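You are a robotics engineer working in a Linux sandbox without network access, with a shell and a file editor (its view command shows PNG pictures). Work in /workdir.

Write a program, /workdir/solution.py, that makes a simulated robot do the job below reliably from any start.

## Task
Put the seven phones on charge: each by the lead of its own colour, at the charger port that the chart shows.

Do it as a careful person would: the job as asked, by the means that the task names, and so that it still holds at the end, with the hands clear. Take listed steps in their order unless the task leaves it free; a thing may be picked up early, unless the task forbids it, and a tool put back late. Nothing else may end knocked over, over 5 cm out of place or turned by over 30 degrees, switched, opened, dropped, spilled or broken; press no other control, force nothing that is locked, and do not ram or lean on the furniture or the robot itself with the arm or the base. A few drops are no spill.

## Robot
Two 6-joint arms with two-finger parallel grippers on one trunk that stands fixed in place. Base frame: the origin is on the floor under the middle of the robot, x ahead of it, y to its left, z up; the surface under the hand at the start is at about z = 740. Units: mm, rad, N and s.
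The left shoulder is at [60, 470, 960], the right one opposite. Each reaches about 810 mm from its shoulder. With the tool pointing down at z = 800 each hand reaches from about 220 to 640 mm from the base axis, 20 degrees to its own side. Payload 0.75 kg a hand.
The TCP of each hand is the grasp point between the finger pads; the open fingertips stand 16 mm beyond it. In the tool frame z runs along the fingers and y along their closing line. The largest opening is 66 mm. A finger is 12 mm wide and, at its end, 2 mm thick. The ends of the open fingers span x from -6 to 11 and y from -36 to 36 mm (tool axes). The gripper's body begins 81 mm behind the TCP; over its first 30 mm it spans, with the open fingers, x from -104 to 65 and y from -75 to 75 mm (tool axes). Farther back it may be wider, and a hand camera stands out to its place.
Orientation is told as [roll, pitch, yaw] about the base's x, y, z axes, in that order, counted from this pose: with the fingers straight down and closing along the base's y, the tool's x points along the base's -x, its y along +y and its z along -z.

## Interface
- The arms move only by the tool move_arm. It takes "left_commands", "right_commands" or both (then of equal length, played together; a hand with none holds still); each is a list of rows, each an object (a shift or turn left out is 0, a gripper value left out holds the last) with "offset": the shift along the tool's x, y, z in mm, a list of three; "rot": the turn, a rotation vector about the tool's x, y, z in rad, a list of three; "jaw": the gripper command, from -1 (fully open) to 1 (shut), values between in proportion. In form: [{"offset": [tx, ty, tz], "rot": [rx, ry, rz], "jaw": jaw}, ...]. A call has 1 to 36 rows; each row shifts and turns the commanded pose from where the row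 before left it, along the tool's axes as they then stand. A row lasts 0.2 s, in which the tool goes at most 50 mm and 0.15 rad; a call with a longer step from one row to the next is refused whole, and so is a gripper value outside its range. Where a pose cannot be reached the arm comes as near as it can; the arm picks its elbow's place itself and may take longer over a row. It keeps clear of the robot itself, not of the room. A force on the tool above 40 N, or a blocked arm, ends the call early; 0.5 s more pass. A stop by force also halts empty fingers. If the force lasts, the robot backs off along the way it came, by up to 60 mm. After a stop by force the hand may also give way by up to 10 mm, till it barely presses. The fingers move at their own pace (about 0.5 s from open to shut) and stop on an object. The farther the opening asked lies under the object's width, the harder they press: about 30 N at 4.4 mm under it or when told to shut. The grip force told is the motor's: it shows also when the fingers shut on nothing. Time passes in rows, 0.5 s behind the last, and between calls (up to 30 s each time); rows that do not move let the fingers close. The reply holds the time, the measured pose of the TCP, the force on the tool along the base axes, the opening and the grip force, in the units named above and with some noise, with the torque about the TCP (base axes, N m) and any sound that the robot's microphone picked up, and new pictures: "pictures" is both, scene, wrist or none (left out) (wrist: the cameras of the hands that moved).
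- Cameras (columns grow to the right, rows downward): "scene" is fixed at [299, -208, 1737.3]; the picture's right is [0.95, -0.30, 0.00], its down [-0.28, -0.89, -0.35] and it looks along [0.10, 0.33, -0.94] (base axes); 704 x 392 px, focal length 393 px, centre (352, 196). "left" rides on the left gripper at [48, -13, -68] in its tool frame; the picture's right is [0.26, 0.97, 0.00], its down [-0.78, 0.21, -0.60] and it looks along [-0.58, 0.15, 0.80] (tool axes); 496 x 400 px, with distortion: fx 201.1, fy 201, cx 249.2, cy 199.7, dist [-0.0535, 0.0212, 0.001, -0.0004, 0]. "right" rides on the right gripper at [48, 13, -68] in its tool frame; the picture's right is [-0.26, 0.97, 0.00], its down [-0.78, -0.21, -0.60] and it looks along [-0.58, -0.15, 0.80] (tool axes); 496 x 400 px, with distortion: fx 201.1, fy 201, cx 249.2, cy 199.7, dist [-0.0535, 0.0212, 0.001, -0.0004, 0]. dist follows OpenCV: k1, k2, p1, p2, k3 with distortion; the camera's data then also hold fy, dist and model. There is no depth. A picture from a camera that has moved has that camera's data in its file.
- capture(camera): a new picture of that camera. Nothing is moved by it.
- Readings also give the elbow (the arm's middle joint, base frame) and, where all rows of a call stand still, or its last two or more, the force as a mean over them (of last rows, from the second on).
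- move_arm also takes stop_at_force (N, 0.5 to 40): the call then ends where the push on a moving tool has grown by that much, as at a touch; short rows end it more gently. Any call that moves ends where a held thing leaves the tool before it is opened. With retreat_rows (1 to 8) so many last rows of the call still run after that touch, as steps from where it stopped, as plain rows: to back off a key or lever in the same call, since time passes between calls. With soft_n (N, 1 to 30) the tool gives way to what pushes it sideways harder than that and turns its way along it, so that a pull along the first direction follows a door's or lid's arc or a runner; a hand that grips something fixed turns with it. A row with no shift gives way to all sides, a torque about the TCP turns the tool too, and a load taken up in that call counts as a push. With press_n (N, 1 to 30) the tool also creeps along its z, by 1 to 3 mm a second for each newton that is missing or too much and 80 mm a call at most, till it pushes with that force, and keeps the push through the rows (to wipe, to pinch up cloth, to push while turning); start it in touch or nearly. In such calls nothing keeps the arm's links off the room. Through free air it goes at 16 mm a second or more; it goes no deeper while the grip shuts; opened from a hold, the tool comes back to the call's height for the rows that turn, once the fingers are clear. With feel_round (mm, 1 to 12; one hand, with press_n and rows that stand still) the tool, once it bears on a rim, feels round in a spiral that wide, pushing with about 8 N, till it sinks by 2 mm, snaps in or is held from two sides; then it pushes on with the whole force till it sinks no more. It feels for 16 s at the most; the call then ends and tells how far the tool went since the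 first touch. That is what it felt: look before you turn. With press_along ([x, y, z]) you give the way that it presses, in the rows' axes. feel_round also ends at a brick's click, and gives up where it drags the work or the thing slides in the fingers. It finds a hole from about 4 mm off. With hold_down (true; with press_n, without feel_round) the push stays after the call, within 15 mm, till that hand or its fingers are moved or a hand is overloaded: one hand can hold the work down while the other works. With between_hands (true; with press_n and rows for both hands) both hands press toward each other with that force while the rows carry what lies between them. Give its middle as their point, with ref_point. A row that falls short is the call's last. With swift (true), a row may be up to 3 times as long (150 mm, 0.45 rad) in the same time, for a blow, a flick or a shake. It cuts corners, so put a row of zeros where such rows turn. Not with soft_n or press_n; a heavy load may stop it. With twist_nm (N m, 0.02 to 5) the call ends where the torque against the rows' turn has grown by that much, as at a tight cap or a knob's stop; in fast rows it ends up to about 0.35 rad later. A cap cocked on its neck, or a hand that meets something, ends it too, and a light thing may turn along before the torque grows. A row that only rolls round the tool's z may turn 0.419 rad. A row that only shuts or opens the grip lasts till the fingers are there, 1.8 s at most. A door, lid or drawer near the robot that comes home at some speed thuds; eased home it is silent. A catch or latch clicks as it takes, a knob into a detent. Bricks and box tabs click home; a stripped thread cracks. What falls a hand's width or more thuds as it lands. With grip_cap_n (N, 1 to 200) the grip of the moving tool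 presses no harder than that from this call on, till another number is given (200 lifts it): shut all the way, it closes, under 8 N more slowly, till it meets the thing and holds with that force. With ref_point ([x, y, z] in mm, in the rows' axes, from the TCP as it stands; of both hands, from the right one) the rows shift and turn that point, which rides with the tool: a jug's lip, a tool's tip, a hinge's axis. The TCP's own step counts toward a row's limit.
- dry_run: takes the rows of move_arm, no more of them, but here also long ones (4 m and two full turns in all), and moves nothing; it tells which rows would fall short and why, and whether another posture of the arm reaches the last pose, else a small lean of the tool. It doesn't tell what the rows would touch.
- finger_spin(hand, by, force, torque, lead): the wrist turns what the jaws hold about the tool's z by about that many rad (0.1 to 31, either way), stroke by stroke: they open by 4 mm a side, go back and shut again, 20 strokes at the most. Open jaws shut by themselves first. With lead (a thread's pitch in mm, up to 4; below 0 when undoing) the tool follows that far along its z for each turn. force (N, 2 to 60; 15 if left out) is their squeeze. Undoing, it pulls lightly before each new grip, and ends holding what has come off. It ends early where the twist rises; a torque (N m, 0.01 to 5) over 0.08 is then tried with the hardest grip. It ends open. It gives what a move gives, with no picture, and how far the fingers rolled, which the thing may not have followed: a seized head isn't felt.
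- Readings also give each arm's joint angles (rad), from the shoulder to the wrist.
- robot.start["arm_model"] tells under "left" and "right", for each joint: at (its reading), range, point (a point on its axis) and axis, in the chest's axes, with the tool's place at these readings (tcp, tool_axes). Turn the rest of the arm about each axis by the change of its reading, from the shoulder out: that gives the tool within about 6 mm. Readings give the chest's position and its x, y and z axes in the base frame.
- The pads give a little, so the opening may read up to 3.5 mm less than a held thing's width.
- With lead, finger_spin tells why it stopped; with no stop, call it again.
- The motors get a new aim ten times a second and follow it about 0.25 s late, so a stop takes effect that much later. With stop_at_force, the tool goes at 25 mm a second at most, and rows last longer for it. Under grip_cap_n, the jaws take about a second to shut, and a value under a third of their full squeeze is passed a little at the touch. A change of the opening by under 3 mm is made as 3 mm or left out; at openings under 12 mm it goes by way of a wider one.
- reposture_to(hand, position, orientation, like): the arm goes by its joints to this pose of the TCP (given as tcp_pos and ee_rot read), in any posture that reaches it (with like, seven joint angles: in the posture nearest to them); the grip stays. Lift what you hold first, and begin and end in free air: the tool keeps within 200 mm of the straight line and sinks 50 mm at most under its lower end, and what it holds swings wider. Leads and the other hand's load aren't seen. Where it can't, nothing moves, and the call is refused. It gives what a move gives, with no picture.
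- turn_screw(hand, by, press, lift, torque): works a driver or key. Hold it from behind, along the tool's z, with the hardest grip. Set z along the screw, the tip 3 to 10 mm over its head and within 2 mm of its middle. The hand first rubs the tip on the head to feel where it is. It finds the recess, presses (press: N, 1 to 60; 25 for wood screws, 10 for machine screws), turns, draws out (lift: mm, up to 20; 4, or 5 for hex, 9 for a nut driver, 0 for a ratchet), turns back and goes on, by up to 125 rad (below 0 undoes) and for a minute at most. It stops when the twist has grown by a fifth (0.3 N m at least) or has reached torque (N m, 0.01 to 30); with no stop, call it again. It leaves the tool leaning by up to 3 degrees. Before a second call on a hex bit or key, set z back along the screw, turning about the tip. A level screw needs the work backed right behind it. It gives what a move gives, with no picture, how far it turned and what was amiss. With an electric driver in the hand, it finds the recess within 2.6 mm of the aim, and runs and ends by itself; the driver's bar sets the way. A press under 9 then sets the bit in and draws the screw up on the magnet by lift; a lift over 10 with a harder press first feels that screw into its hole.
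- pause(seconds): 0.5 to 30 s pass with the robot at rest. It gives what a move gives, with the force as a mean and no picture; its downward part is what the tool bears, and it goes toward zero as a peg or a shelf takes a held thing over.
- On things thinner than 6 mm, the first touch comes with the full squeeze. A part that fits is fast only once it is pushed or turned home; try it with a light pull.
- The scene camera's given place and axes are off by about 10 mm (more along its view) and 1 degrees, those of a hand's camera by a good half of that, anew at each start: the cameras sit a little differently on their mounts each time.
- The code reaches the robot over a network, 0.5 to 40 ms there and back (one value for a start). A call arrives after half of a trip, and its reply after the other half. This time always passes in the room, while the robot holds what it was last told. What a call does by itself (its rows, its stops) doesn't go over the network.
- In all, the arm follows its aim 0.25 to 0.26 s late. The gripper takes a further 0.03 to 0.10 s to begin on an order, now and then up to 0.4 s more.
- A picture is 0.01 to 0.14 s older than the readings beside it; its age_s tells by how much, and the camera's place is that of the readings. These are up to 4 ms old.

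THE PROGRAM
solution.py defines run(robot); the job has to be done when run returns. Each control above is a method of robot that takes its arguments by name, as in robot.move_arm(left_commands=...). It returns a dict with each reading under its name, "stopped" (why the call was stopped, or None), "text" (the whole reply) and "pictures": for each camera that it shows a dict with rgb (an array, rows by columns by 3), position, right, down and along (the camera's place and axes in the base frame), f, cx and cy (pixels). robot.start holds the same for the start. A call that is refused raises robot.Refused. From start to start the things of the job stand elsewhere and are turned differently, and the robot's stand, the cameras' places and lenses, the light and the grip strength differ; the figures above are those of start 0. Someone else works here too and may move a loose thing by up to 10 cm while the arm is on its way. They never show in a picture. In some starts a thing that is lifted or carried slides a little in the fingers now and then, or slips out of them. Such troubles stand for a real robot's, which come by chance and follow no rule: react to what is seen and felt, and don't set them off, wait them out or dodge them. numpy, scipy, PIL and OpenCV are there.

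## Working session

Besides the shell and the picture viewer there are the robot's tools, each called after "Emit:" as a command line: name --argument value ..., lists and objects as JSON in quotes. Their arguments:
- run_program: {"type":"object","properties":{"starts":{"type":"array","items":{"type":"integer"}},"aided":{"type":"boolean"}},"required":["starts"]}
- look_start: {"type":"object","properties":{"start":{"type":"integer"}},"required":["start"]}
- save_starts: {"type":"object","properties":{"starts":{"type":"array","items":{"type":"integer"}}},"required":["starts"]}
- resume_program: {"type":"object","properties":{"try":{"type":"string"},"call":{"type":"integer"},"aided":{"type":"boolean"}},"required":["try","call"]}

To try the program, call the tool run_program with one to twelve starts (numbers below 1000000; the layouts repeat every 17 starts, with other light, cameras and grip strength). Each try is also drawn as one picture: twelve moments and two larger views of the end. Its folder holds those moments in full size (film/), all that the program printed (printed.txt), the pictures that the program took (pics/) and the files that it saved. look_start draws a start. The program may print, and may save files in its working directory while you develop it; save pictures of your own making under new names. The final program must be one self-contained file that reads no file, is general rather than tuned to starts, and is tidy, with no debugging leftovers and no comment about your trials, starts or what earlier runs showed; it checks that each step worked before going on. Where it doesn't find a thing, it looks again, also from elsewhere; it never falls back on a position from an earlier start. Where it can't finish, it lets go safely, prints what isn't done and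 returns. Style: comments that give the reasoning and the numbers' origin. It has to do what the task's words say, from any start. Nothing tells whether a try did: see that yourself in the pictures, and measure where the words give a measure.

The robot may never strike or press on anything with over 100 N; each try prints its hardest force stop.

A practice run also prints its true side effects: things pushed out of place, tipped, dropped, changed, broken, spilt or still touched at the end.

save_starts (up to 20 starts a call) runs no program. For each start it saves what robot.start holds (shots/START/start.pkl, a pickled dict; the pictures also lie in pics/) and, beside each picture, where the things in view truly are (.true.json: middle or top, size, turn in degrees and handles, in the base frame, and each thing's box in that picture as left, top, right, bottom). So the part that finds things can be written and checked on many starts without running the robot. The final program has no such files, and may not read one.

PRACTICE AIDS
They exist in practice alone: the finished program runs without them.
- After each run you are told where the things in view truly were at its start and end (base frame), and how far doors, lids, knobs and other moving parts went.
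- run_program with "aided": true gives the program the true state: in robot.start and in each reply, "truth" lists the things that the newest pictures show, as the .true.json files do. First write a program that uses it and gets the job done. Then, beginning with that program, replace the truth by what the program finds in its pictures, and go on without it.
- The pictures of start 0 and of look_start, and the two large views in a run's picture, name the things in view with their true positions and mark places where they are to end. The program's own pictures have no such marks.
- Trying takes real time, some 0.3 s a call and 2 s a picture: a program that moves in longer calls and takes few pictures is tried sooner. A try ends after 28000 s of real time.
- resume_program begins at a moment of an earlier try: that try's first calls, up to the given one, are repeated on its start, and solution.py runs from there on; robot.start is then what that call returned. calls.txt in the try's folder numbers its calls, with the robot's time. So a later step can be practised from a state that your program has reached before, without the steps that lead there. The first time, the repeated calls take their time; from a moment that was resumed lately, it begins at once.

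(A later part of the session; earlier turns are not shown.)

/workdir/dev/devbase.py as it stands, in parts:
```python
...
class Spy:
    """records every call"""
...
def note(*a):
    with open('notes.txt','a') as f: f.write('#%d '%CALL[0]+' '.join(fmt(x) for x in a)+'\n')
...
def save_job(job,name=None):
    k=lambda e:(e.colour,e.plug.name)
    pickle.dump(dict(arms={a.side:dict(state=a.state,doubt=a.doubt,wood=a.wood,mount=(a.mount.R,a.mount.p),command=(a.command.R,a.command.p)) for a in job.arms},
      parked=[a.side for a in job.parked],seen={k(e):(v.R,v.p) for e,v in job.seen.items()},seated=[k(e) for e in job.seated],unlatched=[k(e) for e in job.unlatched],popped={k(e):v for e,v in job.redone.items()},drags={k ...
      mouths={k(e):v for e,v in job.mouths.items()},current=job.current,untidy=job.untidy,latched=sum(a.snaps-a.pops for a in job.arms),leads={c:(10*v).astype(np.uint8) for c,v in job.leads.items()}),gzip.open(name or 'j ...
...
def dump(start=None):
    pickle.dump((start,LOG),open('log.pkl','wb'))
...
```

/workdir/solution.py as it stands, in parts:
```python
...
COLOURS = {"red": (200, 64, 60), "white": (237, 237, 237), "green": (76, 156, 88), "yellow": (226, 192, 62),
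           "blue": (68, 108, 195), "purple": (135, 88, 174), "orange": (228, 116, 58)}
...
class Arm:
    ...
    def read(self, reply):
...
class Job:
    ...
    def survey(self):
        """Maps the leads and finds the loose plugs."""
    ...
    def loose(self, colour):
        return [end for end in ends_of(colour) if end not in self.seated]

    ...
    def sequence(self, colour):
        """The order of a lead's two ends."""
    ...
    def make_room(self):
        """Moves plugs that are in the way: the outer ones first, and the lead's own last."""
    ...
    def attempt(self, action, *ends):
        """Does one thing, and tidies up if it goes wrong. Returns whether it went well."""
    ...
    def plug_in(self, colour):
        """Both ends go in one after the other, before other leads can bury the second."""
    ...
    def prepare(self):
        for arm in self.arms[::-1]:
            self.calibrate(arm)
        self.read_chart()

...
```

```bash
cd /workdir && cat src/d_arm.py; cat dev/devbase.py
```

```text
# ---------------------------------------------------------------- the arms

DOWN = np.diag([-1.0, 1.0, -1.0])  # the tool's axes with the fingers straight down
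JOINTS = [0, 1, 3, 4, 5, 6]  # the third of the seven readings belongs to no joint


def aim(point, lean, heading=0.0):
    """A hand pose whose fingers lean forward from straight down and face along `heading`."""
    return Pose(turn(heading * Z) @ turn(-lean * Y) @ DOWN, point)


class Chain:
    """One arm's kinematics, from the robot's own model."""

    def __init__(self, start, side):
        model = start["arm_model"][side]
        chest = np.array(start["chest position"])
        self.at = np.array(model["at"])[JOINTS]
        self.limits = np.array(model["range"])[JOINTS]
        self.points = np.array(model["point"])[JOINTS] + chest
        self.axes = unit(np.array(model["axis"])[JOINTS])
        self.tool = Pose(Rotation.from_matrix(np.array(model["tool_axes"]).T).as_matrix(), model["tcp"] + chest)

    def forward(self, q):
        """Tool pose and its Jacobian."""
        link, points, axes = Pose(), [], []
        for point, axis, R in zip(self.points, self.axes, turn(self.axes * (q - self.at)[:, None])):
            points.append(link(point))
            axes.append(link.R @ axis)
            link = link @ Pose(R, point - R @ point)
        tool = link @ self.tool
        return tool, np.vstack([np.cross(axes, tool.p - np.array(points)).T, np.array(axes).T])

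    def solve(self, pose, q):
        """Joint angles near q that give this pose, or None."""
        q = np.array(q, float)
        for _ in range(40):
            tool, J = self.forward(q)
            step = np.linalg.lstsq(J, pose.minus(tool), rcond=None)[0]
            if abs(step).max() < 1e-6:
                return q
            q += step * min(1, 0.4 / abs(step).max())
        return None

    def posture(self, pose):
        """The one set of joint angles for this pose with the elbow up and the wrist bent its usual way."""
        away = pose.p - self.points[0]
        turned = self.axes[0, 2] * np.arctan2(away[1], away[0])
        q = self.solve(pose, [turned, 0.6, 1.6, -0.5, 0.8, turned + 0.5])
        if q is not None and np.sin(q[4]) < 0:
            q = self.solve(pose, q * [1, 1, 1, 1, -1, 1] + [0, 0, 0, np.pi, 0, np.pi])
        if q is None:
            return None
        q = (q + np.pi) % (2 * np.pi) - np.pi
        return q if ((q > self.limits[:, 0] + 0.02) & (q < self.limits[:, 1] - 0.02)).all() else None


class Arm:
    """Moves one hand in the station's frame and learns, from every picture, where it truly is.

    A Kalman filter holds the station's place in the base frame (x, y, z, yaw), the six joints'
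    zero errors, what is left of the camera mount's error, and a small local error (gear play)
    that fades as the hand moves on.
    """
    STATIC = np.r_[100, 100, 4, 0.2, np.array([1.2, 0.6, 0.6, 3.5, 2, 3.5]) * DEG, [0.7] * 3, [0.3 * DEG] * 3]
    LOCAL = np.r_[[0.5] * 3, [0.15 * DEG] * 3]
    STIFFNESS = 1e3 * np.array([76, 220, 232, 58, 120, 20])  # N mm per rad, from torque and lag in a push

    def __init__(self, robot, side):
        self.robot, self.side = robot, side
        self.sign = 1 if side == "left" else -1
        self.chain = Chain(robot.start, side)
        self.mount = nominal_mount(side)
        self.state = np.r_[500.0, 100.0, TABLE_Z, np.zeros(19)]  # a rough middle of the table
        self.doubt = np.diag(np.r_[self.STATIC, self.LOCAL] ** 2)
        self.q = self.wood = None
        self.snaps = self.pops = 0  # plugs heard to latch and to come out while this arm moved
        self.read(robot.start)
        self.command = self.told

    def read(self, reply):
        def own(name):
            return np.array(reply[f"{self.side}_{name}"], float)
        self.told = Pose(Rotation.from_euler("xyz", own("ee_rot")).as_matrix() @ DOWN, own("tcp_pos"))
        # Joint readings come in steps of 0.1 degree, 1 mm at the hand; the pose reads ten times finer.
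        coarse = own("joint angles")[JOINTS]
        tool, J = self.chain.forward(coarse)
        weighted = J.T @ spread([0.05] * 3, [0.03 * DEG] * 3)
        q = coarse + np.linalg.solve(weighted @ J + spread([0.1 * DEG] * 6), weighted @ self.told.minus(tool))
        if self.q is not None:
            keep = np.r_[np.ones(16), np.full(6, np.exp(-abs(q - self.q).sum() / 0.3))]
            self.state *= keep
            self.doubt = self.doubt * np.outer(keep, keep) + np.diag(np.r_[np.zeros(16), self.LOCAL ** 2] * (1 - keep ** 2))
        self.q, self.reply = q, reply
        self.opening, self.force = float(own("opening")), own("force")
        self.snaps += (reply.get("heard") or "").count("snap")
        self.pops += (reply.get("heard") or "").count("pop")

    @staticmethod
    def station_in_base(state):
        return Pose(turn(state[3] * Z), state[:3])

    def in_base(self, vector):
        return turn(self.state[3] * Z) @ vector

    def camera_at(self, q, state):
        tool = self.chain.forward(q + state[4:10])[0]
        return (self.station_in_base(state).inv() @ tool @ self.mount.moved(state[10:16])).moved(state[16:])

    @property
    def camera(self):
        return self.camera_at(self.q, self.state)

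    @property
    def hand(self):
        return self.camera @ self.mount.inv()

    def joints_for(self, hand):
        """The readings at which the fingers would truly have this pose, or None."""
        camera = (hand @ self.mount).moved(-self.state[16:])
        q = self.chain.posture(self.station_in_base(self.state) @ camera @ self.mount.moved(self.state[10:16]).inv())
        return None if q is None else q - self.state[4:10]

    # ---- seeing

    def picture(self):
        picture = Picture(self.reply["pictures"][self.side])
        picture.fingers = finger_mask(picture, self.mount, self.opening)
        self.wood = wood_in(picture) if self.wood is None else self.wood
        picture.balanced = picture.rgb if self.wood is None else (picture.rgb * WOOD / self.wood).astype(np.float32)
        return picture

    def camera_slopes(self):
        camera = self.camera
        return slopes(lambda step: self.camera_at(self.q, self.state + step).minus(camera), len(self.state))

    def learn(self, fit):
        """Takes in a measured camera pose."""
        before = self.state
        noise = np.linalg.inv(fit.information + spread([1e3] * 3, [10] * 3))
        for _ in range(3):
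            H = self.camera_slopes()
            gain = self.doubt @ H.T @ np.linalg.inv(H @ self.doubt @ H.T + noise)
            self.state = before + gain @ (fit.pose.minus(self.camera) + H @ (self.state - before))
        self.doubt = self.doubt - gain @ H @ self.doubt

    def locate(self, picture, afresh=False, covered=0):
        """Matches the station to the picture and learns from it. Returns the fit, or None."""
        hidden = cv2.dilate(picture.fingers | covered, np.ones((7, 7)))

        def usable(camera, edges, uv):
            return ~behind_charger(camera.p, edges.points) & (sample(hidden, uv) == 0)

        H = self.camera_slopes()
        doubt = H @ self.doubt @ H.T
        if afresh:
            guesses = search_station(picture, self.told @ self.mount, hidden)
            prior = spread([20] * 3, [3 * DEG] * 3)
        else:
            draws = np.random.default_rng(0).multivariate_normal(np.zeros(6), doubt, 12)
            guesses = [self.camera] + [self.camera.moved(1.5 * draw) for draw in draws]
            prior = np.linalg.inv(9 * doubt)
        fits, views = [], [(picture, picture.value, STATION, usable)]
        for guess in guesses:
            fits.append(fit_edges(views, guess, prior, (5, 4, 3, 2, 2, 1.5, 1.5), glare=True))
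            if fits[-1].share > 0.8 and not afresh:
                break
        # A right match seats over 80 % of the edges that leads do not cover, a wrong one under half.
        fit = max(fits, key=lambda f: len(f.seated), default=None)
        if fit is None or fit.share < 0.55 or len(fit.seated) < 25:
            return None
        self.learn(fit)
        return fit

    # ---- moving

    def rows_to(self, pose, pace=35.0, count=1):
        """Rows that take the command straight to this base-frame pose at `pace` mm a row."""
        start, change, rows = self.command, pose.minus(self.command), []
        count = max(count, int(np.ceil(max(np.linalg.norm(change[:3]) / pace, np.linalg.norm(change[3:]) / 0.12))))
        for k in range(1, count + 1):
            # The robot keeps only tenths of a millimetre of a row, so the rest is carried on.
            step = self.command.inv() @ start.moved(change * k / count)
            offset, rot = step.p.round(1), turn_vector(step.R).round(3)
            rows.append({"offset": offset.tolist(), "rot": rot.tolist()})
            self.command = self.command @ Pose(turn(rot), offset)
        return rows

    def play(self, rows, look, **options):
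        for first in range(0, len(rows), 36):
            if look and first + 36 >= len(rows):
                options["pictures"] = "wrist"
            try:
                self.read(self.robot.move_arm(**{f"{self.side}_commands": rows[first:first + 36]}, **options))
                stop = self.reply["stopped"]
            except self.robot.Refused as refusal:
                stop = refusal
            if stop:
                self.command = self.told
                raise Trouble(stop)

    def finish(self, rows, opening=None, look=False, **options):
        """Plays the rows, with the fingers going to `opening` on the way, and comes to rest."""
        # A picture is older than its readings, so the arm must stand still before it is taken.
        rows = rows + [{}, {}]
        if opening is not None:
            rows[0]["jaw"] = 1 - opening / 33
        self.play(rows, look, **options)

    def needs(self, hand):
        q = self.joints_for(hand)
        if q is None:
            raise Trouble(f"the {self.side} hand cannot reach {hand.p.round()}")
        return q

    def go(self, hand, pace=20.0, **more):
        """Straight to this hand pose."""
        q = self.needs(hand)
        if abs(q - self.q)[3] > 1.2:  # so near its dead point the wrist cannot keep up with a straight line
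            return self.swing(q, **more)
        self.finish(self.rows_to(self.chain.forward(q)[0], pace), **more)
        self.check_arrival()

    def check_arrival(self):
        # Near its own body the robot stops short without saying so, and takes further rows from there.
        # Sag and friction alone make up to 20 mm and 0.05 rad.
        short = self.command.minus(self.told)
        if np.linalg.norm(short[:3]) > 35 or np.linalg.norm(short[3:]) > 0.2:
            # A hand that is held back by a cord, on the other hand, still has its aim.
            if np.linalg.norm(self.force) < 20:
                self.command = self.told
            raise Trouble(f"the {self.side} hand stopped short")

    def swing(self, q, pace=32.0, **more):
        """To these joint angles by the joints, which never folds the wrist through its dead point."""
        start = self.chain.solve(self.command, self.q)
        start = self.q if start is None else start
        goal = self.chain.forward(q)[0].p
        count = int(max(abs(q - start).max() / 0.12, np.linalg.norm(goal - self.command.p) / pace)) + 1
        floor, rows = min(goal[2], self.command.p[2]), []
        for k in range(1, count + 1):
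            # The joints' way is an arc, which must not sag toward the table.
            pose = self.chain.forward(start + (q - start) * k / count)[0]
            rows += self.rows_to(pose.shifted(max(floor - pose.p[2], 0) * Z), 45.0)
        self.finish(rows, **more)
        self.check_arrival()

    def travel(self, hand, **more):
        self.swing(self.needs(hand), **more)

    def nudge(self, shift, pace=10.0, **more):
        """Shifts the command, and so keeps what earlier nudges did against the joints' friction."""
        self.finish(self.rows_to(self.command.shifted(self.in_base(shift)), pace, 2), **more)

    def descend(self, hand):
        """From just above this pose: down in short steps, each correcting the last. Returns whether it got there."""
        for height, gain in ((11, 0.8), (7.5, 0.6), (4, 0.5), (0.7, 0.4)):
            self.nudge((hand.p + height * Z - self.hand.p) * [gain, gain, 1])
            note('  down', height, self.hand.minus(hand) * SC, self.force)  #dev
        return self.hand.p[2] < hand.p[2] + 3.5  # a cord's thickness would be 4

    def rise(self):
        """Up to where the fingertips pass 25 mm over the phones."""
        if self.hand.p[2] < 100:
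            self.nudge((105 - self.hand.p[2]) * Z, pace=20)

    def grip(self, opening, look=False):
        self.finish([{}], opening, look)

    def ease(self, hand):
        """Degrees to spare at this pose before the wrist's dead point, a joint's stop or a straight elbow."""
        q = self.joints_for(hand)
        if q is None:
            return -np.inf
        # Dry runs tell that the robot's stand stops a low hand where its camera comes to x = 200.
        tool = self.chain.forward(q)[0]
        if tool(self.mount.p)[0] < 215 and tool.p[2] < TABLE_Z + 85:
            return -np.inf
        stops = np.minimum(q - self.chain.limits[:, 0], self.chain.limits[:, 1] - q).min()
        return min(q[4] - 8 * DEG, 2 * (stops - 2 * DEG), (q[2] - 30 * DEG) / 2, (130 * DEG - abs(q[3])) / 3) / DEG

    def give(self, point, force):
        """How far the command must lie beyond the hand (base frame) to push with `force` at its `point`."""
        tool, J = self.chain.forward(self.q)
        force = self.in_base(force)
        return J @ (J.T @ np.r_[force, np.cross(tool.R @ point, force)] / self.STIFFNESS)


class Trouble(Exception):
    """A step did not work out."""


import pickle, time, os, sys, gzip
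np.set_printoptions(suppress=True, linewidth=200, precision=2, legacy='1.25')
SC=np.r_[1,1,1,57.3,57.3,57.3]
RESUME=None;CAP=1000;OVERVIEW=False;DBG=[];LOG=[];SNAPS=[];NOTE=[];CALL=[0]
class Spy:
    """records every call"""
    def __init__(s,robot): s.robot=robot;s.start=robot.start;s.Refused=robot.Refused;s.n=0
    def __getattr__(s,name):
        f=getattr(s.robot,name)
        def g(**k):
            r=f(**k);s.n+=1;CALL[0]=s.n
            LOG.append(dict(n=s.n,name=name,args=k,r=dict(r,pictures={c:{a:b for a,b in p.items() if a!='rgb'} for c,p in r['pictures'].items()})));return r
        return g
def fmt(x):
    if isinstance(x,(float,np.floating)): return '%.2f'%x
    if isinstance(x,tuple): return '('+' '.join(fmt(y) for y in x)+')'
    return str(x)
def note(*a):
    with open('notes.txt','a') as f: f.write('#%d '%CALL[0]+' '.join(fmt(x) for x in a)+'\n')
def show(pic,cam,items,sc=3,box=None):
    im=cv2.resize(pic.rgb[:,:,::-1],None,fx=sc,fy=sc,interpolation=cv2.INTER_CUBIC).clip(0,255).astype(np.uint8)
    for plug,pose in items:
        e=plug_outline(plug,(pose.inv()@cam).p);uv=pic.pixels(cam.inv()(pose(e.points)))
        for u in uv[::2]: cv2.circle(im,(int((u[0]+.5)*sc),int((u[1]+.5)*sc)),1,(255,255,0) if plug is WIDE else (255,0,255),-1)
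        u=pic.pixels(cam.inv()(pose([plug.tongue,0,0])));cv2.circle(im,(int((u[0]+.5)*sc),int((u[1]+.5)*sc)),1,(0,0,255),-1)
    if box:
        u=pic.pixels(cam.inv()(items[0][1]([-8,0,0])));im=cv2.getRectSubPix(im,(box*sc,box*sc),(float(u[0]*sc),float(u[1]*sc)))
    return im[::-1,::-1].copy()
def snap(pic,cam,plug,pose):
    os.makedirs('snaps',exist_ok=True);im=show(pic,cam,[(plug,pose)],3,100);cv2.putText(im,str(CALL[0]),(3,14),0,.5,(255,255,255),1)
    SNAPS.append(0);cv2.imwrite('snaps/%04d_%d.png'%(CALL[0],len(SNAPS)),im)
def save_job(job,name=None):
    k=lambda e:(e.colour,e.plug.name)
    pickle.dump(dict(arms={a.side:dict(state=a.state,doubt=a.doubt,wood=a.wood,mount=(a.mount.R,a.mount.p),command=(a.command.R,a.command.p)) for a in job.arms},
      parked=[a.side for a in job.parked],seen={k(e):(v.R,v.p) for e,v in job.seen.items()},seated=[k(e) for e in job.seated],unlatched=[k(e) for e in job.unlatched],popped={k(e):v for e,v in job.redone.items()},drags={k(e):v for e,v in job.drags.items()},
      mouths={k(e):v for e,v in job.mouths.items()},current=job.current,untidy=job.untidy,latched=sum(a.snaps-a.pops for a in job.arms),leads={c:(10*v).astype(np.uint8) for c,v in job.leads.items()}),gzip.open(name or 'job%d.pkl'%CALL[0],'wb',1))
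def load_job(job,name):
    d=pickle.load((gzip.open if open(name,'rb').read(2)==b'\x1f\x8b' else open)(name,'rb'));E=lambda k:End(k[0],{'wide':WIDE,'narrow':NARROW}[k[1]])
    for a in job.arms:
        v=d['arms'][a.side];a.state=v['state'];a.doubt=v['doubt'];a.wood=v['wood'];a.mount=Pose(*v['mount']);a.command=Pose(*v['command'])
    job.parked={a for a in job.arms if a.side in d['parked']}
    job.seen={E(k):Pose(*v) for k,v in d['seen'].items()};job.seated={E(k) for k in d['seated']};job.unlatched={E(k) for k in d.get('unlatched',())}
    for a in job.arms: a.snaps=a.pops=0
    job.arms[0].snaps=d.get('latched',len(job.seated))
    job.redone=Counter({E(k):v for k,v in d.get('popped',{}).items()});job.drags=Counter({E(k):v for k,v in d.get('drags',{}).items()})
    job.mouths={E(k):v for k,v in d['mouths'].items()};job.current=d.get('current');job.untidy=d.get('untidy',set());job.leads={c:np.where(v==3,.1,v/10).astype(np.float32) for c,v in d.get('leads',job.leads).items()}
def dump(start=None):
    pickle.dump((start,LOG),open('log.pkl','wb'))
def tru(r,name):
    for t in r.get('truth') or []:
        if t['name']==name: return t['centre'],t['yaw'],t['tilt']
def extra(r):
    return [l for l in r['text'].split('\n') if not l.startswith(('left','right','chest','clock'))]
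PORTS=dict(red=2,white=1,green=5,yellow=3,blue=4,purple=7,orange=6);SLOTS=dict(zip('red white green yellow blue purple orange'.split(),range(7)))
def ortho(pic,cam,z=4.0,sc=1.5,box=(110,-290,330,-330)):
    x,y=np.meshgrid(np.arange(box[0],box[1],-1/sc),np.arange(box[2],box[3],-1/sc),indexing='ij')
    uv=pic.pixels(cam.inv()(np.stack([x,y,np.full_like(x,z)],-1)))
    ok=pic.inside(uv)&(sample(pic.fingers,uv)==0)
    return (sample(pic.rgb,uv)*ok[...,None])[:,:,::-1].clip(0,255).astype(np.uint8)
def overview(job,y=0,label=''):
    if not OVERVIEW: return
    arm,pic=job.overlook(np.array([-150.,y,0]),300)
    im=ortho(pic,arm.camera);cv2.putText(im,'%d %s'%(CALL[0],label),(3,20),0,.7,(255,255,255),2)
    os.makedirs('over',exist_ok=True);cv2.imwrite('over/%04d.png'%CALL[0],im)
MOS={}
def mosaic(arm,p,first,last):
    x,y=np.meshgrid(np.arange(110,-290,-1.),np.arange(450,-450,-1.),indexing='ij');P=np.stack([x,y,np.full_like(x,3)],-1)
    if first: MOS.update(im=np.zeros(x.shape+(3,),np.float32),best=np.zeros(x.shape))
    uv=p.pixels(arm.camera.inv()(P));ok=p.inside(uv)&(sample(p.fingers,uv)==0)
    q=ok/np.linalg.norm(P-arm.camera.p,axis=-1);m=q>MOS['best'];MOS['im'][m]=sample(p.balanced,uv)[m];MOS['best'][m]=q[m]
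    if last:
        im=MOS['im'][:,:,::-1].clip(0,255).astype(np.uint8).copy();cv2.putText(im,str(CALL[0]),(3,390),0,.8,(255,255,255),2)
        os.makedirs('mos',exist_ok=True);cv2.imwrite('mos/%04d.png'%CALL[0],im)
def traced(pic,cam,way):
    im=ortho(pic,cam,2).copy();cv2.putText(im,'%d trace'%CALL[0],(3,20),0,.7,(255,255,255),2)
    for q in way: cv2.circle(im,(int((330-q[1])*1.5),int((110-q[0])*1.5)),1,(0,0,0),-1)
    os.makedirs('over',exist_ok=True);cv2.imwrite('over/%04d.png'%CALL[0],im)
```

```bash
cd /workdir && cat src/e_hold.py; cat src/c_hand.py
```

```text
# ---------------------------------------------------------------- one plug in one hand

FINGERTIP = np.array([[-0.4, 0, 16], [9.3, 0, 16]])  # its front and rear corner, tool frame
CARRY_Z = 78.0  # just clear of the phones: the higher a plug goes, the more it tugs at other leads
ROAM_Z = 85.0  # for empty fingertips: over the phones and the cords that hang from them
GAP = 5.5  # from finger to plug before the grip: twice the hand's error, yet little room for a cord

End = namedtuple("End", "colour plug")
# The fingers lean forward by `lean` and meet the lead `back` mm behind the plug's shoulder.
Grip = namedtuple("Grip", "arm lean back")


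def hand_at(plug, pose, grip):
    """The hand that grips a plug in this pose, with the fingertips as low as its underside."""
    hand = aim([0, 0, 0], grip.lean, pose.heading)
    tips, spot = hand(FINGERTIP), pose(-grip.back * X)
    under = pose(-min(grip.back, plug.length) * X)[2] - plug.height / 2
    # Heights from one picture are up to 3 mm off, so a plug that seems so near a top lies on it.
    top = CHARGER_TOP if spot[0] > 0 and under > CHARGER_TOP - 5 else 0
    return hand.shifted(np.r_[spot[:2] - tips.mean(0)[:2], max(under - 3, top) - tips[:, 2].min()])


def hand_points(opening):
    """Points on the outside of the fingers, the camera and the gripper's body (tool frame)."""
    up = np.arange(0, 84, 4.0)[:, None]
    finger = np.vstack([[x, opening / 2 + 2.1, 16] + up * [slope, 0.44, -1]
                        for x, slope in ((-0.4, -0.37), (4.5, -0.08), (9.3, 0.2))])
    return np.vstack([finger, finger * [1, -1, 1], np.mgrid[35:66:10, -36:37:12, -56:-55].reshape(3, -1).T,
                      np.mgrid[-104:66:13, -75:76:15, -81:-80].reshape(3, -1).T])


def clearance(points, columns):
    """How far the points stay from upright columns, each given as its x range, y range and top."""
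    x, y, z = points.T[..., None]
    near, far, right, left, top = np.transpose(columns)
    return np.max([near - x, x - far, right - y, y - left, z - top], 0).min()


class Hold:
    """A plug between the fingers; `inside` is its pose in the hand's frame."""

    def __init__(self, end, grip, pose):
        self.end, self.grip, self.inside = end, grip, grip.arm.hand.inv() @ pose
        self.arm, self.plug = grip.arm, end.plug
        self.snaps = np.inf  # how many had been heard when this plug came to its mouth
        self.square()

    def square(self):
        """The fingers centre and square a plug, and leave the rest of its pose as it was."""
        square = aim([0, 0, 0], self.grip.lean).inv()
        self.inside = square.moved(self.inside.minus(square) * [1, 0, 1, 0, 1, 0])

    @property
    def home(self):
        """A plug snaps audibly as it latches; neither its depth nor the force tells that as surely."""
        return self.arm.snaps > self.snaps

    @property
    def lie(self):
        """How the plug lies between the fingers, by their opening; None if that fits no side of it."""
        # The pads give by about half a millimetre. Corner to corner a plug is 1.5 mm wider than flat;
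        # a cord caught beside it adds more than two, and the other kind of plug differs by four.
        width = self.arm.opening + 0.6
        if -1.3 < width - self.plug.width < 2:
            return "flat" if width < self.plug.width + 0.7 else "on edge"
        return "on its side" if abs(width + 0.5 - self.plug.height) < 1 else None

    @property
    def askew(self):
        return self.plug is not BARE and self.lie in ("on edge", "on its side")

    @property
    def tip(self):
        return (self.arm.hand @ self.inside)(self.plug.tongue * X)

    def hand_for(self, tip):
        """The hand pose that holds the plug level and straight with its tip at this point."""
        return Pose(p=tip - self.plug.tongue * X) @ self.inside.inv()

    def check(self):
        if self.lie not in ("flat", "on edge"):
            raise Trouble(f"the fingers are {self.arm.opening} mm apart, which is not the plug's width")

    def lift(self, columns, height=CARRY_Z):
        """Draws the plug back from whatever is over it, and raises it."""
        pose, half = self.arm.hand @ self.inside, self.plug.width / 2
        body = pose(np.mgrid[-self.plug.length:self.plug.tongue:8j, -half:half:3j, 0:1].reshape(3, -1).T)
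        back = next((b for b in range(0, 60, 5) if clearance(body - b * X, columns) > 3), 60)
        if back:
            self.arm.nudge(-back * X + Z)
        self.arm.nudge(max(height - pose.p[2], 0) * Z, pace=15)

    def lay_down(self, pose, height, rolls):
        hand = hand_at(self.plug, pose, self.grip)
        self.arm.travel(hand.shifted(height * Z))
        for roll in rolls:
            rolled = pose @ Pose(turn(roll * X)) @ pose.inv() @ hand
            rolled = rolled.shifted((5 - rolled(hand_points(self.plug.width + 2 * GAP))[:, 2].min()) * Z)
            if self.arm.ease(rolled) > 0 and abs(self.arm.needs(rolled) - self.arm.q).max() < 1.2:
                hand = rolled
                break
        self.arm.go(hand.shifted(10 * Z))
        self.arm.nudge((hand.p[2] + 2 - self.arm.hand.p[2]) * Z)

    def measure(self):
        """Finds the plug between the fingers, and the hand before the station, in the last picture."""
        arm = self.arm
        self.check()
        picture = arm.picture()
        near = finger_mask(picture, arm.mount, arm.opening, [np.sign(arm.mount.p[1])])
        # The fingers leave it free only to slide and pivot in their own plane, unless a twisted cord
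        # had rolled it and they have caught it corner to corner, which is 25 degrees off flat.
        rolls, play = ((-25, 0, 25), 7) if self.askew else ((0,), 1)
        if not self.askew:
            self.square()  # a push may have set it flat
        prior = spread(3, 0.3, 3, play * DEG, 5 * DEG, play * DEG)
        fit = fit_plug(picture, arm.mount, *self.end, self.inside, prior, hidden=near)
        if fit.share < (0.95 if self.askew else 0.75):
            slips = [self.inside @ Pose(turn(np.array([roll, pitch, 0]) * DEG), (shift - self.grip.back) * X)
                     @ Pose(p=self.grip.back * X) for roll in rolls for pitch in (-15, 0, 15) for shift in (-4, 4)]
            # Seen end on, a plug's outline fits almost anywhere, so a large pivot has to fit clearly better.
            fit = max([fit] + [fit_plug(picture, arm.mount, *self.end, slip, prior, 8, near) for slip in slips],
                      key=lambda f: f.share - overspill(picture, arm.mount, *self.end, f.pose)
                      - 0.3 * abs((self.inside.inv() @ f.pose).minus(Pose())[4]))
        note('  measure', fit.share, len(fit.seated), (self.inside.inv() @ fit.pose).minus(Pose()) * SC, arm.opening)  #dev
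        snap(picture, arm.mount, self.plug, fit.pose)  #dev
        if fit.share < 0.6:
            raise Trouble("the plug cannot be made out between the fingers")
        self.inside = fit.pose
        if self.inside.inv()(FINGERTIP)[:, 0].max() > -2:
            raise Trouble("the fingers are too far forward for the plug to go home")
        c = arm.hand  #dev
        fit = arm.locate(picture, covered=picture.cover([(arm.mount.inv() @ self.inside)(body_corners(self.plug, 1))]))
        note('  locate', fit and (fit.share, len(fit.seated), arm.hand.minus(c) * SC))  #dev

    def line_up(self, mouth):
        """Brings the tip up to the mouth, until it touches or is 3 mm in."""
        arm = self.arm
        arm.go(self.hand_for(mouth - 19 * X), pace=10, look=True)
        self.measure()
        # While all joints keep turning one way their friction stays the same, so small
        # corrections are followed; once one reverses, the hand sticks for millimetres.
        for gap in (14, 10, 7, 5, 3.5, 2.5):
            arm.nudge((mouth - gap * X - self.tip) * [1, 0.6, 0.6])
            note('  gap', gap, self.tip - mouth, arm.force)  #dev
        # The force reading is mostly friction, so the touch shows as the hand falling behind.
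        lag = 0.0
        while lag < 2.0 and self.tip[0] < mouth[0] + 3:
            before = self.tip[0]
            arm.nudge(X + (mouth - self.tip) * [0, 0.6, 0.6])
            lag = max(0.0, lag + 1 - (self.tip[0] - before))
            note('  feel', lag, self.tip - mouth, arm.force)  #dev

    def push(self, mouth, jab):
        """Pushes straight in, ever harder, until the plug latches or is seen to miss; then relaxes."""
        arm, touch, free, tongue = self.arm, self.tip, self.arm.command, self.plug.tongue
        force, aside, missed, bottomed = 0.0, np.zeros(3), False, False
        while force < 38 and not (bottomed or missed):
            # The latch takes a millimetre early, where the plug can still swing; one more step ends that.
            bottomed, near_stop = self.home, np.linalg.norm(arm.force) > 33
            if bottomed and near_stop:
                break
            # Friction can bring the reading to the robot's 40 N stop before the push is enough.
            # That stop acts a quarter second late, so one larger step still takes effect.
            force += jab if near_stop else 4 if bottomed else 2
            # Pivoting between the pads, the plug would buckle sideways unless the hand is held to its line.
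            aside = 0.8 * aside + 0.6 * (touch - self.tip) * [0, 1, 1]
            pushing = free.shifted(arm.in_base(aside + (self.tip - touch) * X))
            try:
                arm.finish(arm.rows_to(pushing.moved(arm.give(self.inside(tongue * X), force * X)), 20, 1))
            except Trouble:
                missed = True
            note('  push', force, self.tip - mouth, arm.force, self.home, missed)  #dev
            depth = self.tip[0] - mouth[0]
            missed |= abs(self.tip - touch)[1:].max() > 3 or depth > tongue + 4.5 or force >= 18 and depth < 0.5
        arm.finish(arm.rows_to(free.shifted(arm.in_base((self.tip - touch - 2) * X)), 10))
        note('  relaxed', self.tip - mouth, arm.force, self.home)  #dev

    def pull(self):
        """Pulls straight back, ever harder, until the plug is out of its mouth."""
        arm, start, free, pops = self.arm, self.tip, self.arm.command, self.arm.pops
        for force in range(4, 41, 3):
            pulling = free.shifted(arm.in_base((self.tip - start) * X))
            try:
                arm.finish(arm.rows_to(pulling.moved(arm.give(self.inside.p, -force * X)), 20, 1))
            except Trouble:
                break
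            note('  pull', force, self.tip - start, arm.force, arm.pops > pops)  #dev
            if arm.pops > pops or start[0] - self.tip[0] > self.plug.tongue:
                break
        out = arm.pops > pops or start[0] - self.tip[0] > self.plug.tongue
        arm.finish(arm.rows_to(free.shifted(arm.in_base(-30 * out * X)), 10))
        if not out:
            raise Trouble("the plug does not come out")

    def insert(self, mouth, detour):
        """detour: how far aside to come down, because a cord hangs over the mouth."""
        arm = self.arm
        # Coming down close to the station keeps the cords of other leads behind the plug.
        arm.travel(self.hand_for((mouth - 38 * X + detour * Y) * [1, 1, 0] + CARRY_Z * Z))
        if detour:
            arm.go(self.hand_for(mouth - 30 * X + detour * Y + 5 * Z))
        # From any higher, a narrow plug would show against its phone's rim, which has the same colour.
        above = 0 if self.plug is NARROW else 5 if detour else 12
        arm.go(self.hand_for(mouth - 33 * X + above * Z), look=True)
        self.snaps = arm.snaps
        # The mouth's chamfer catches about a millimetre, so that is the step of the search.
        for k, aside in enumerate((0 * Z, Z, -Z, 2 * Z, 1.2 * Y, -1.2 * Y, -2 * Z)):
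            self.measure()
            self.line_up(mouth + aside)
            self.push(mouth + aside, min(8 + 4 * k, 16))
            if self.home:
                return
            note('  MISSED')  #dev
            arm.nudge((mouth[0] - 33 - self.tip[0]) * X, look=True)
        raise Trouble("the plug does not go in")


# ---------------------------------------------------------------- the hand as its camera sees it

def nominal_mount(side):
    """The hand camera in the tool frame, as the robot's description gives it."""
    s = 1 if side == "left" else -1
    axes = np.array([[0.256 * s, 0.9667, 0], [-0.7756, 0.2054 * s, -0.597], [-0.5771, 0.1527 * s, 0.8023]])
    return Pose(Rotation.from_matrix(axes.T).as_matrix(), [47.6, -12.8 * s, -67.9])


def finger_edges(side, opening):
    """The straight stretches of the fingers' outline in the tool frame (measured in pictures)."""
    edges = Edges()
    for s in (1, -1):
        def at(x, y, z):
            return np.array([x, s * (y + opening / 2 - 0.12), z])
        # The camera sits over one finger, whose inner side shows only when it is wide open.
        if (s == 1) == (side == "left") or opening > 60:
            edges.line(at(-0.42, 0, 16), at(-18.73, 5.1, -34), [-1, -s, 0], 25)
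            edges.line(at(1.5, 0, 16), at(7, 0, 16), [0, -s, 1], 5)
        edges.line(at(9.29, 2.14, 16), at(15.27, 15.29, -14), [1, 0, 1], 20)
    return edges


# Two convex solids round a finger's blade and knuckle, with y counted from its inner face.
FINGER = [np.array([[-0.4, -0.1, 16], [9.3, -0.1, 16], [9.3, 2, 16], [-24, 7, -50], [19.7, 4.9, -23.8],
                    [17.8, 20, -27.3], [20.7, 28.1, -43.5], [-30.8, 75, -37.5]]),
          np.array([[10, 9, -22.3], [11.8, 24.5, -32.4], [28.1, 7, -48.4], [32.1, 21.4, -55], [-33, 85, -55],
                    [-21.2, 5.8, -55], [4, 28, -24.7], [25.9, 28.8, -43.9], [-20, 8, -90], [-30, 85, -90]])]


def finger_mask(picture, mount, opening, sides=(1, -1)):
    view = mount.inv()
    return picture.cover([view((part + opening / 2 * Y) * [1, s, 1]) for part in FINGER for s in sides])


def fit_mount(side, shots):
    """Where the camera really sits on the hand, from (picture, opening) pairs; None if unsure."""
    nominal = nominal_mount(side)
    views = [(picture, picture.value, finger_edges(side, opening), None) for picture, opening in shots]
    shifts = np.mgrid[-16:17:2, -16:17:2, -18:19:3].reshape(3, -1).T
    score = -1e-4 * (shifts ** 2).sum(1)
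    for picture, image, edges, _ in views:
        _, normal, _ = edges.project(picture, nominal)
        uv = picture.pixels(nominal.inv()(edges.points - shifts[:, None]))
        tone = cv2.GaussianBlur(np.log(image + 20), (0, 0), 2)
        score = score + (sample(tone, uv + 4 * normal) - sample(tone, uv - 4 * normal)).mean(1)
    fits = [fit_edges(views, nominal.shifted(shifts[i]), spread([8] * 3, [0.6 * DEG] * 3), (8, 6, 4, 3, 2, 2, 1.5))
            for i in np.argsort(-score)[:3]]
    best = max(fits, key=lambda fit: fit.share)
    return best.pose if best.share > 0.7 else None
```

```bash
cd /workdir && cp -r src old/src_032a && ls dev/e*.py | tail -3 && cat > dev/e40.py <<'EOF'

OVERVIEW=True
def run(robot):
    robot = Spy(robot)
    job = Job(robot)
    job.prepare()
    job.survey()
    order = job.order(list(COLOURS))
    job.current = colour = order[0]
    # first lead in completely, so that there are plugged loops about
    job.plug_in()
    job.survey()
    job.current = colour = job.order([c for c in COLOURS if job.loose(c)])[0]
    job.make_room()
    end = job.sequence(colour)[0]
    for _ in range(3):
        if end not in job.seated:
            note('=====', end.colour, end.plug.name)
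            job.attempt(job.connect, end)
    job.survey()
    if end in job.seated:
        save_job(job); note('===== relay out', colour, end.plug.name)
        job.attempt(job.draw_out, end)
        job.attempt(job.audit)
        job.attempt(job.survey)
    save_job(job); note('===== relay', colour)
    job.attempt(job.relay)
    job.attempt(job.survey)
    job.attempt(job.plug_in)
    job.attempt(job.survey)
    dump(robot.start)
    print(sorted((e.colour, e.plug.name) for e in job.seated))
EOF
cat src/[a-y]_*.py dev/devbase.py dev/e40.py > solution.py && python -c "import ast;ast.parse(open('solution.py').read())"
```

```text
dev/e31.py
dev/e4.py
dev/e5.py
```

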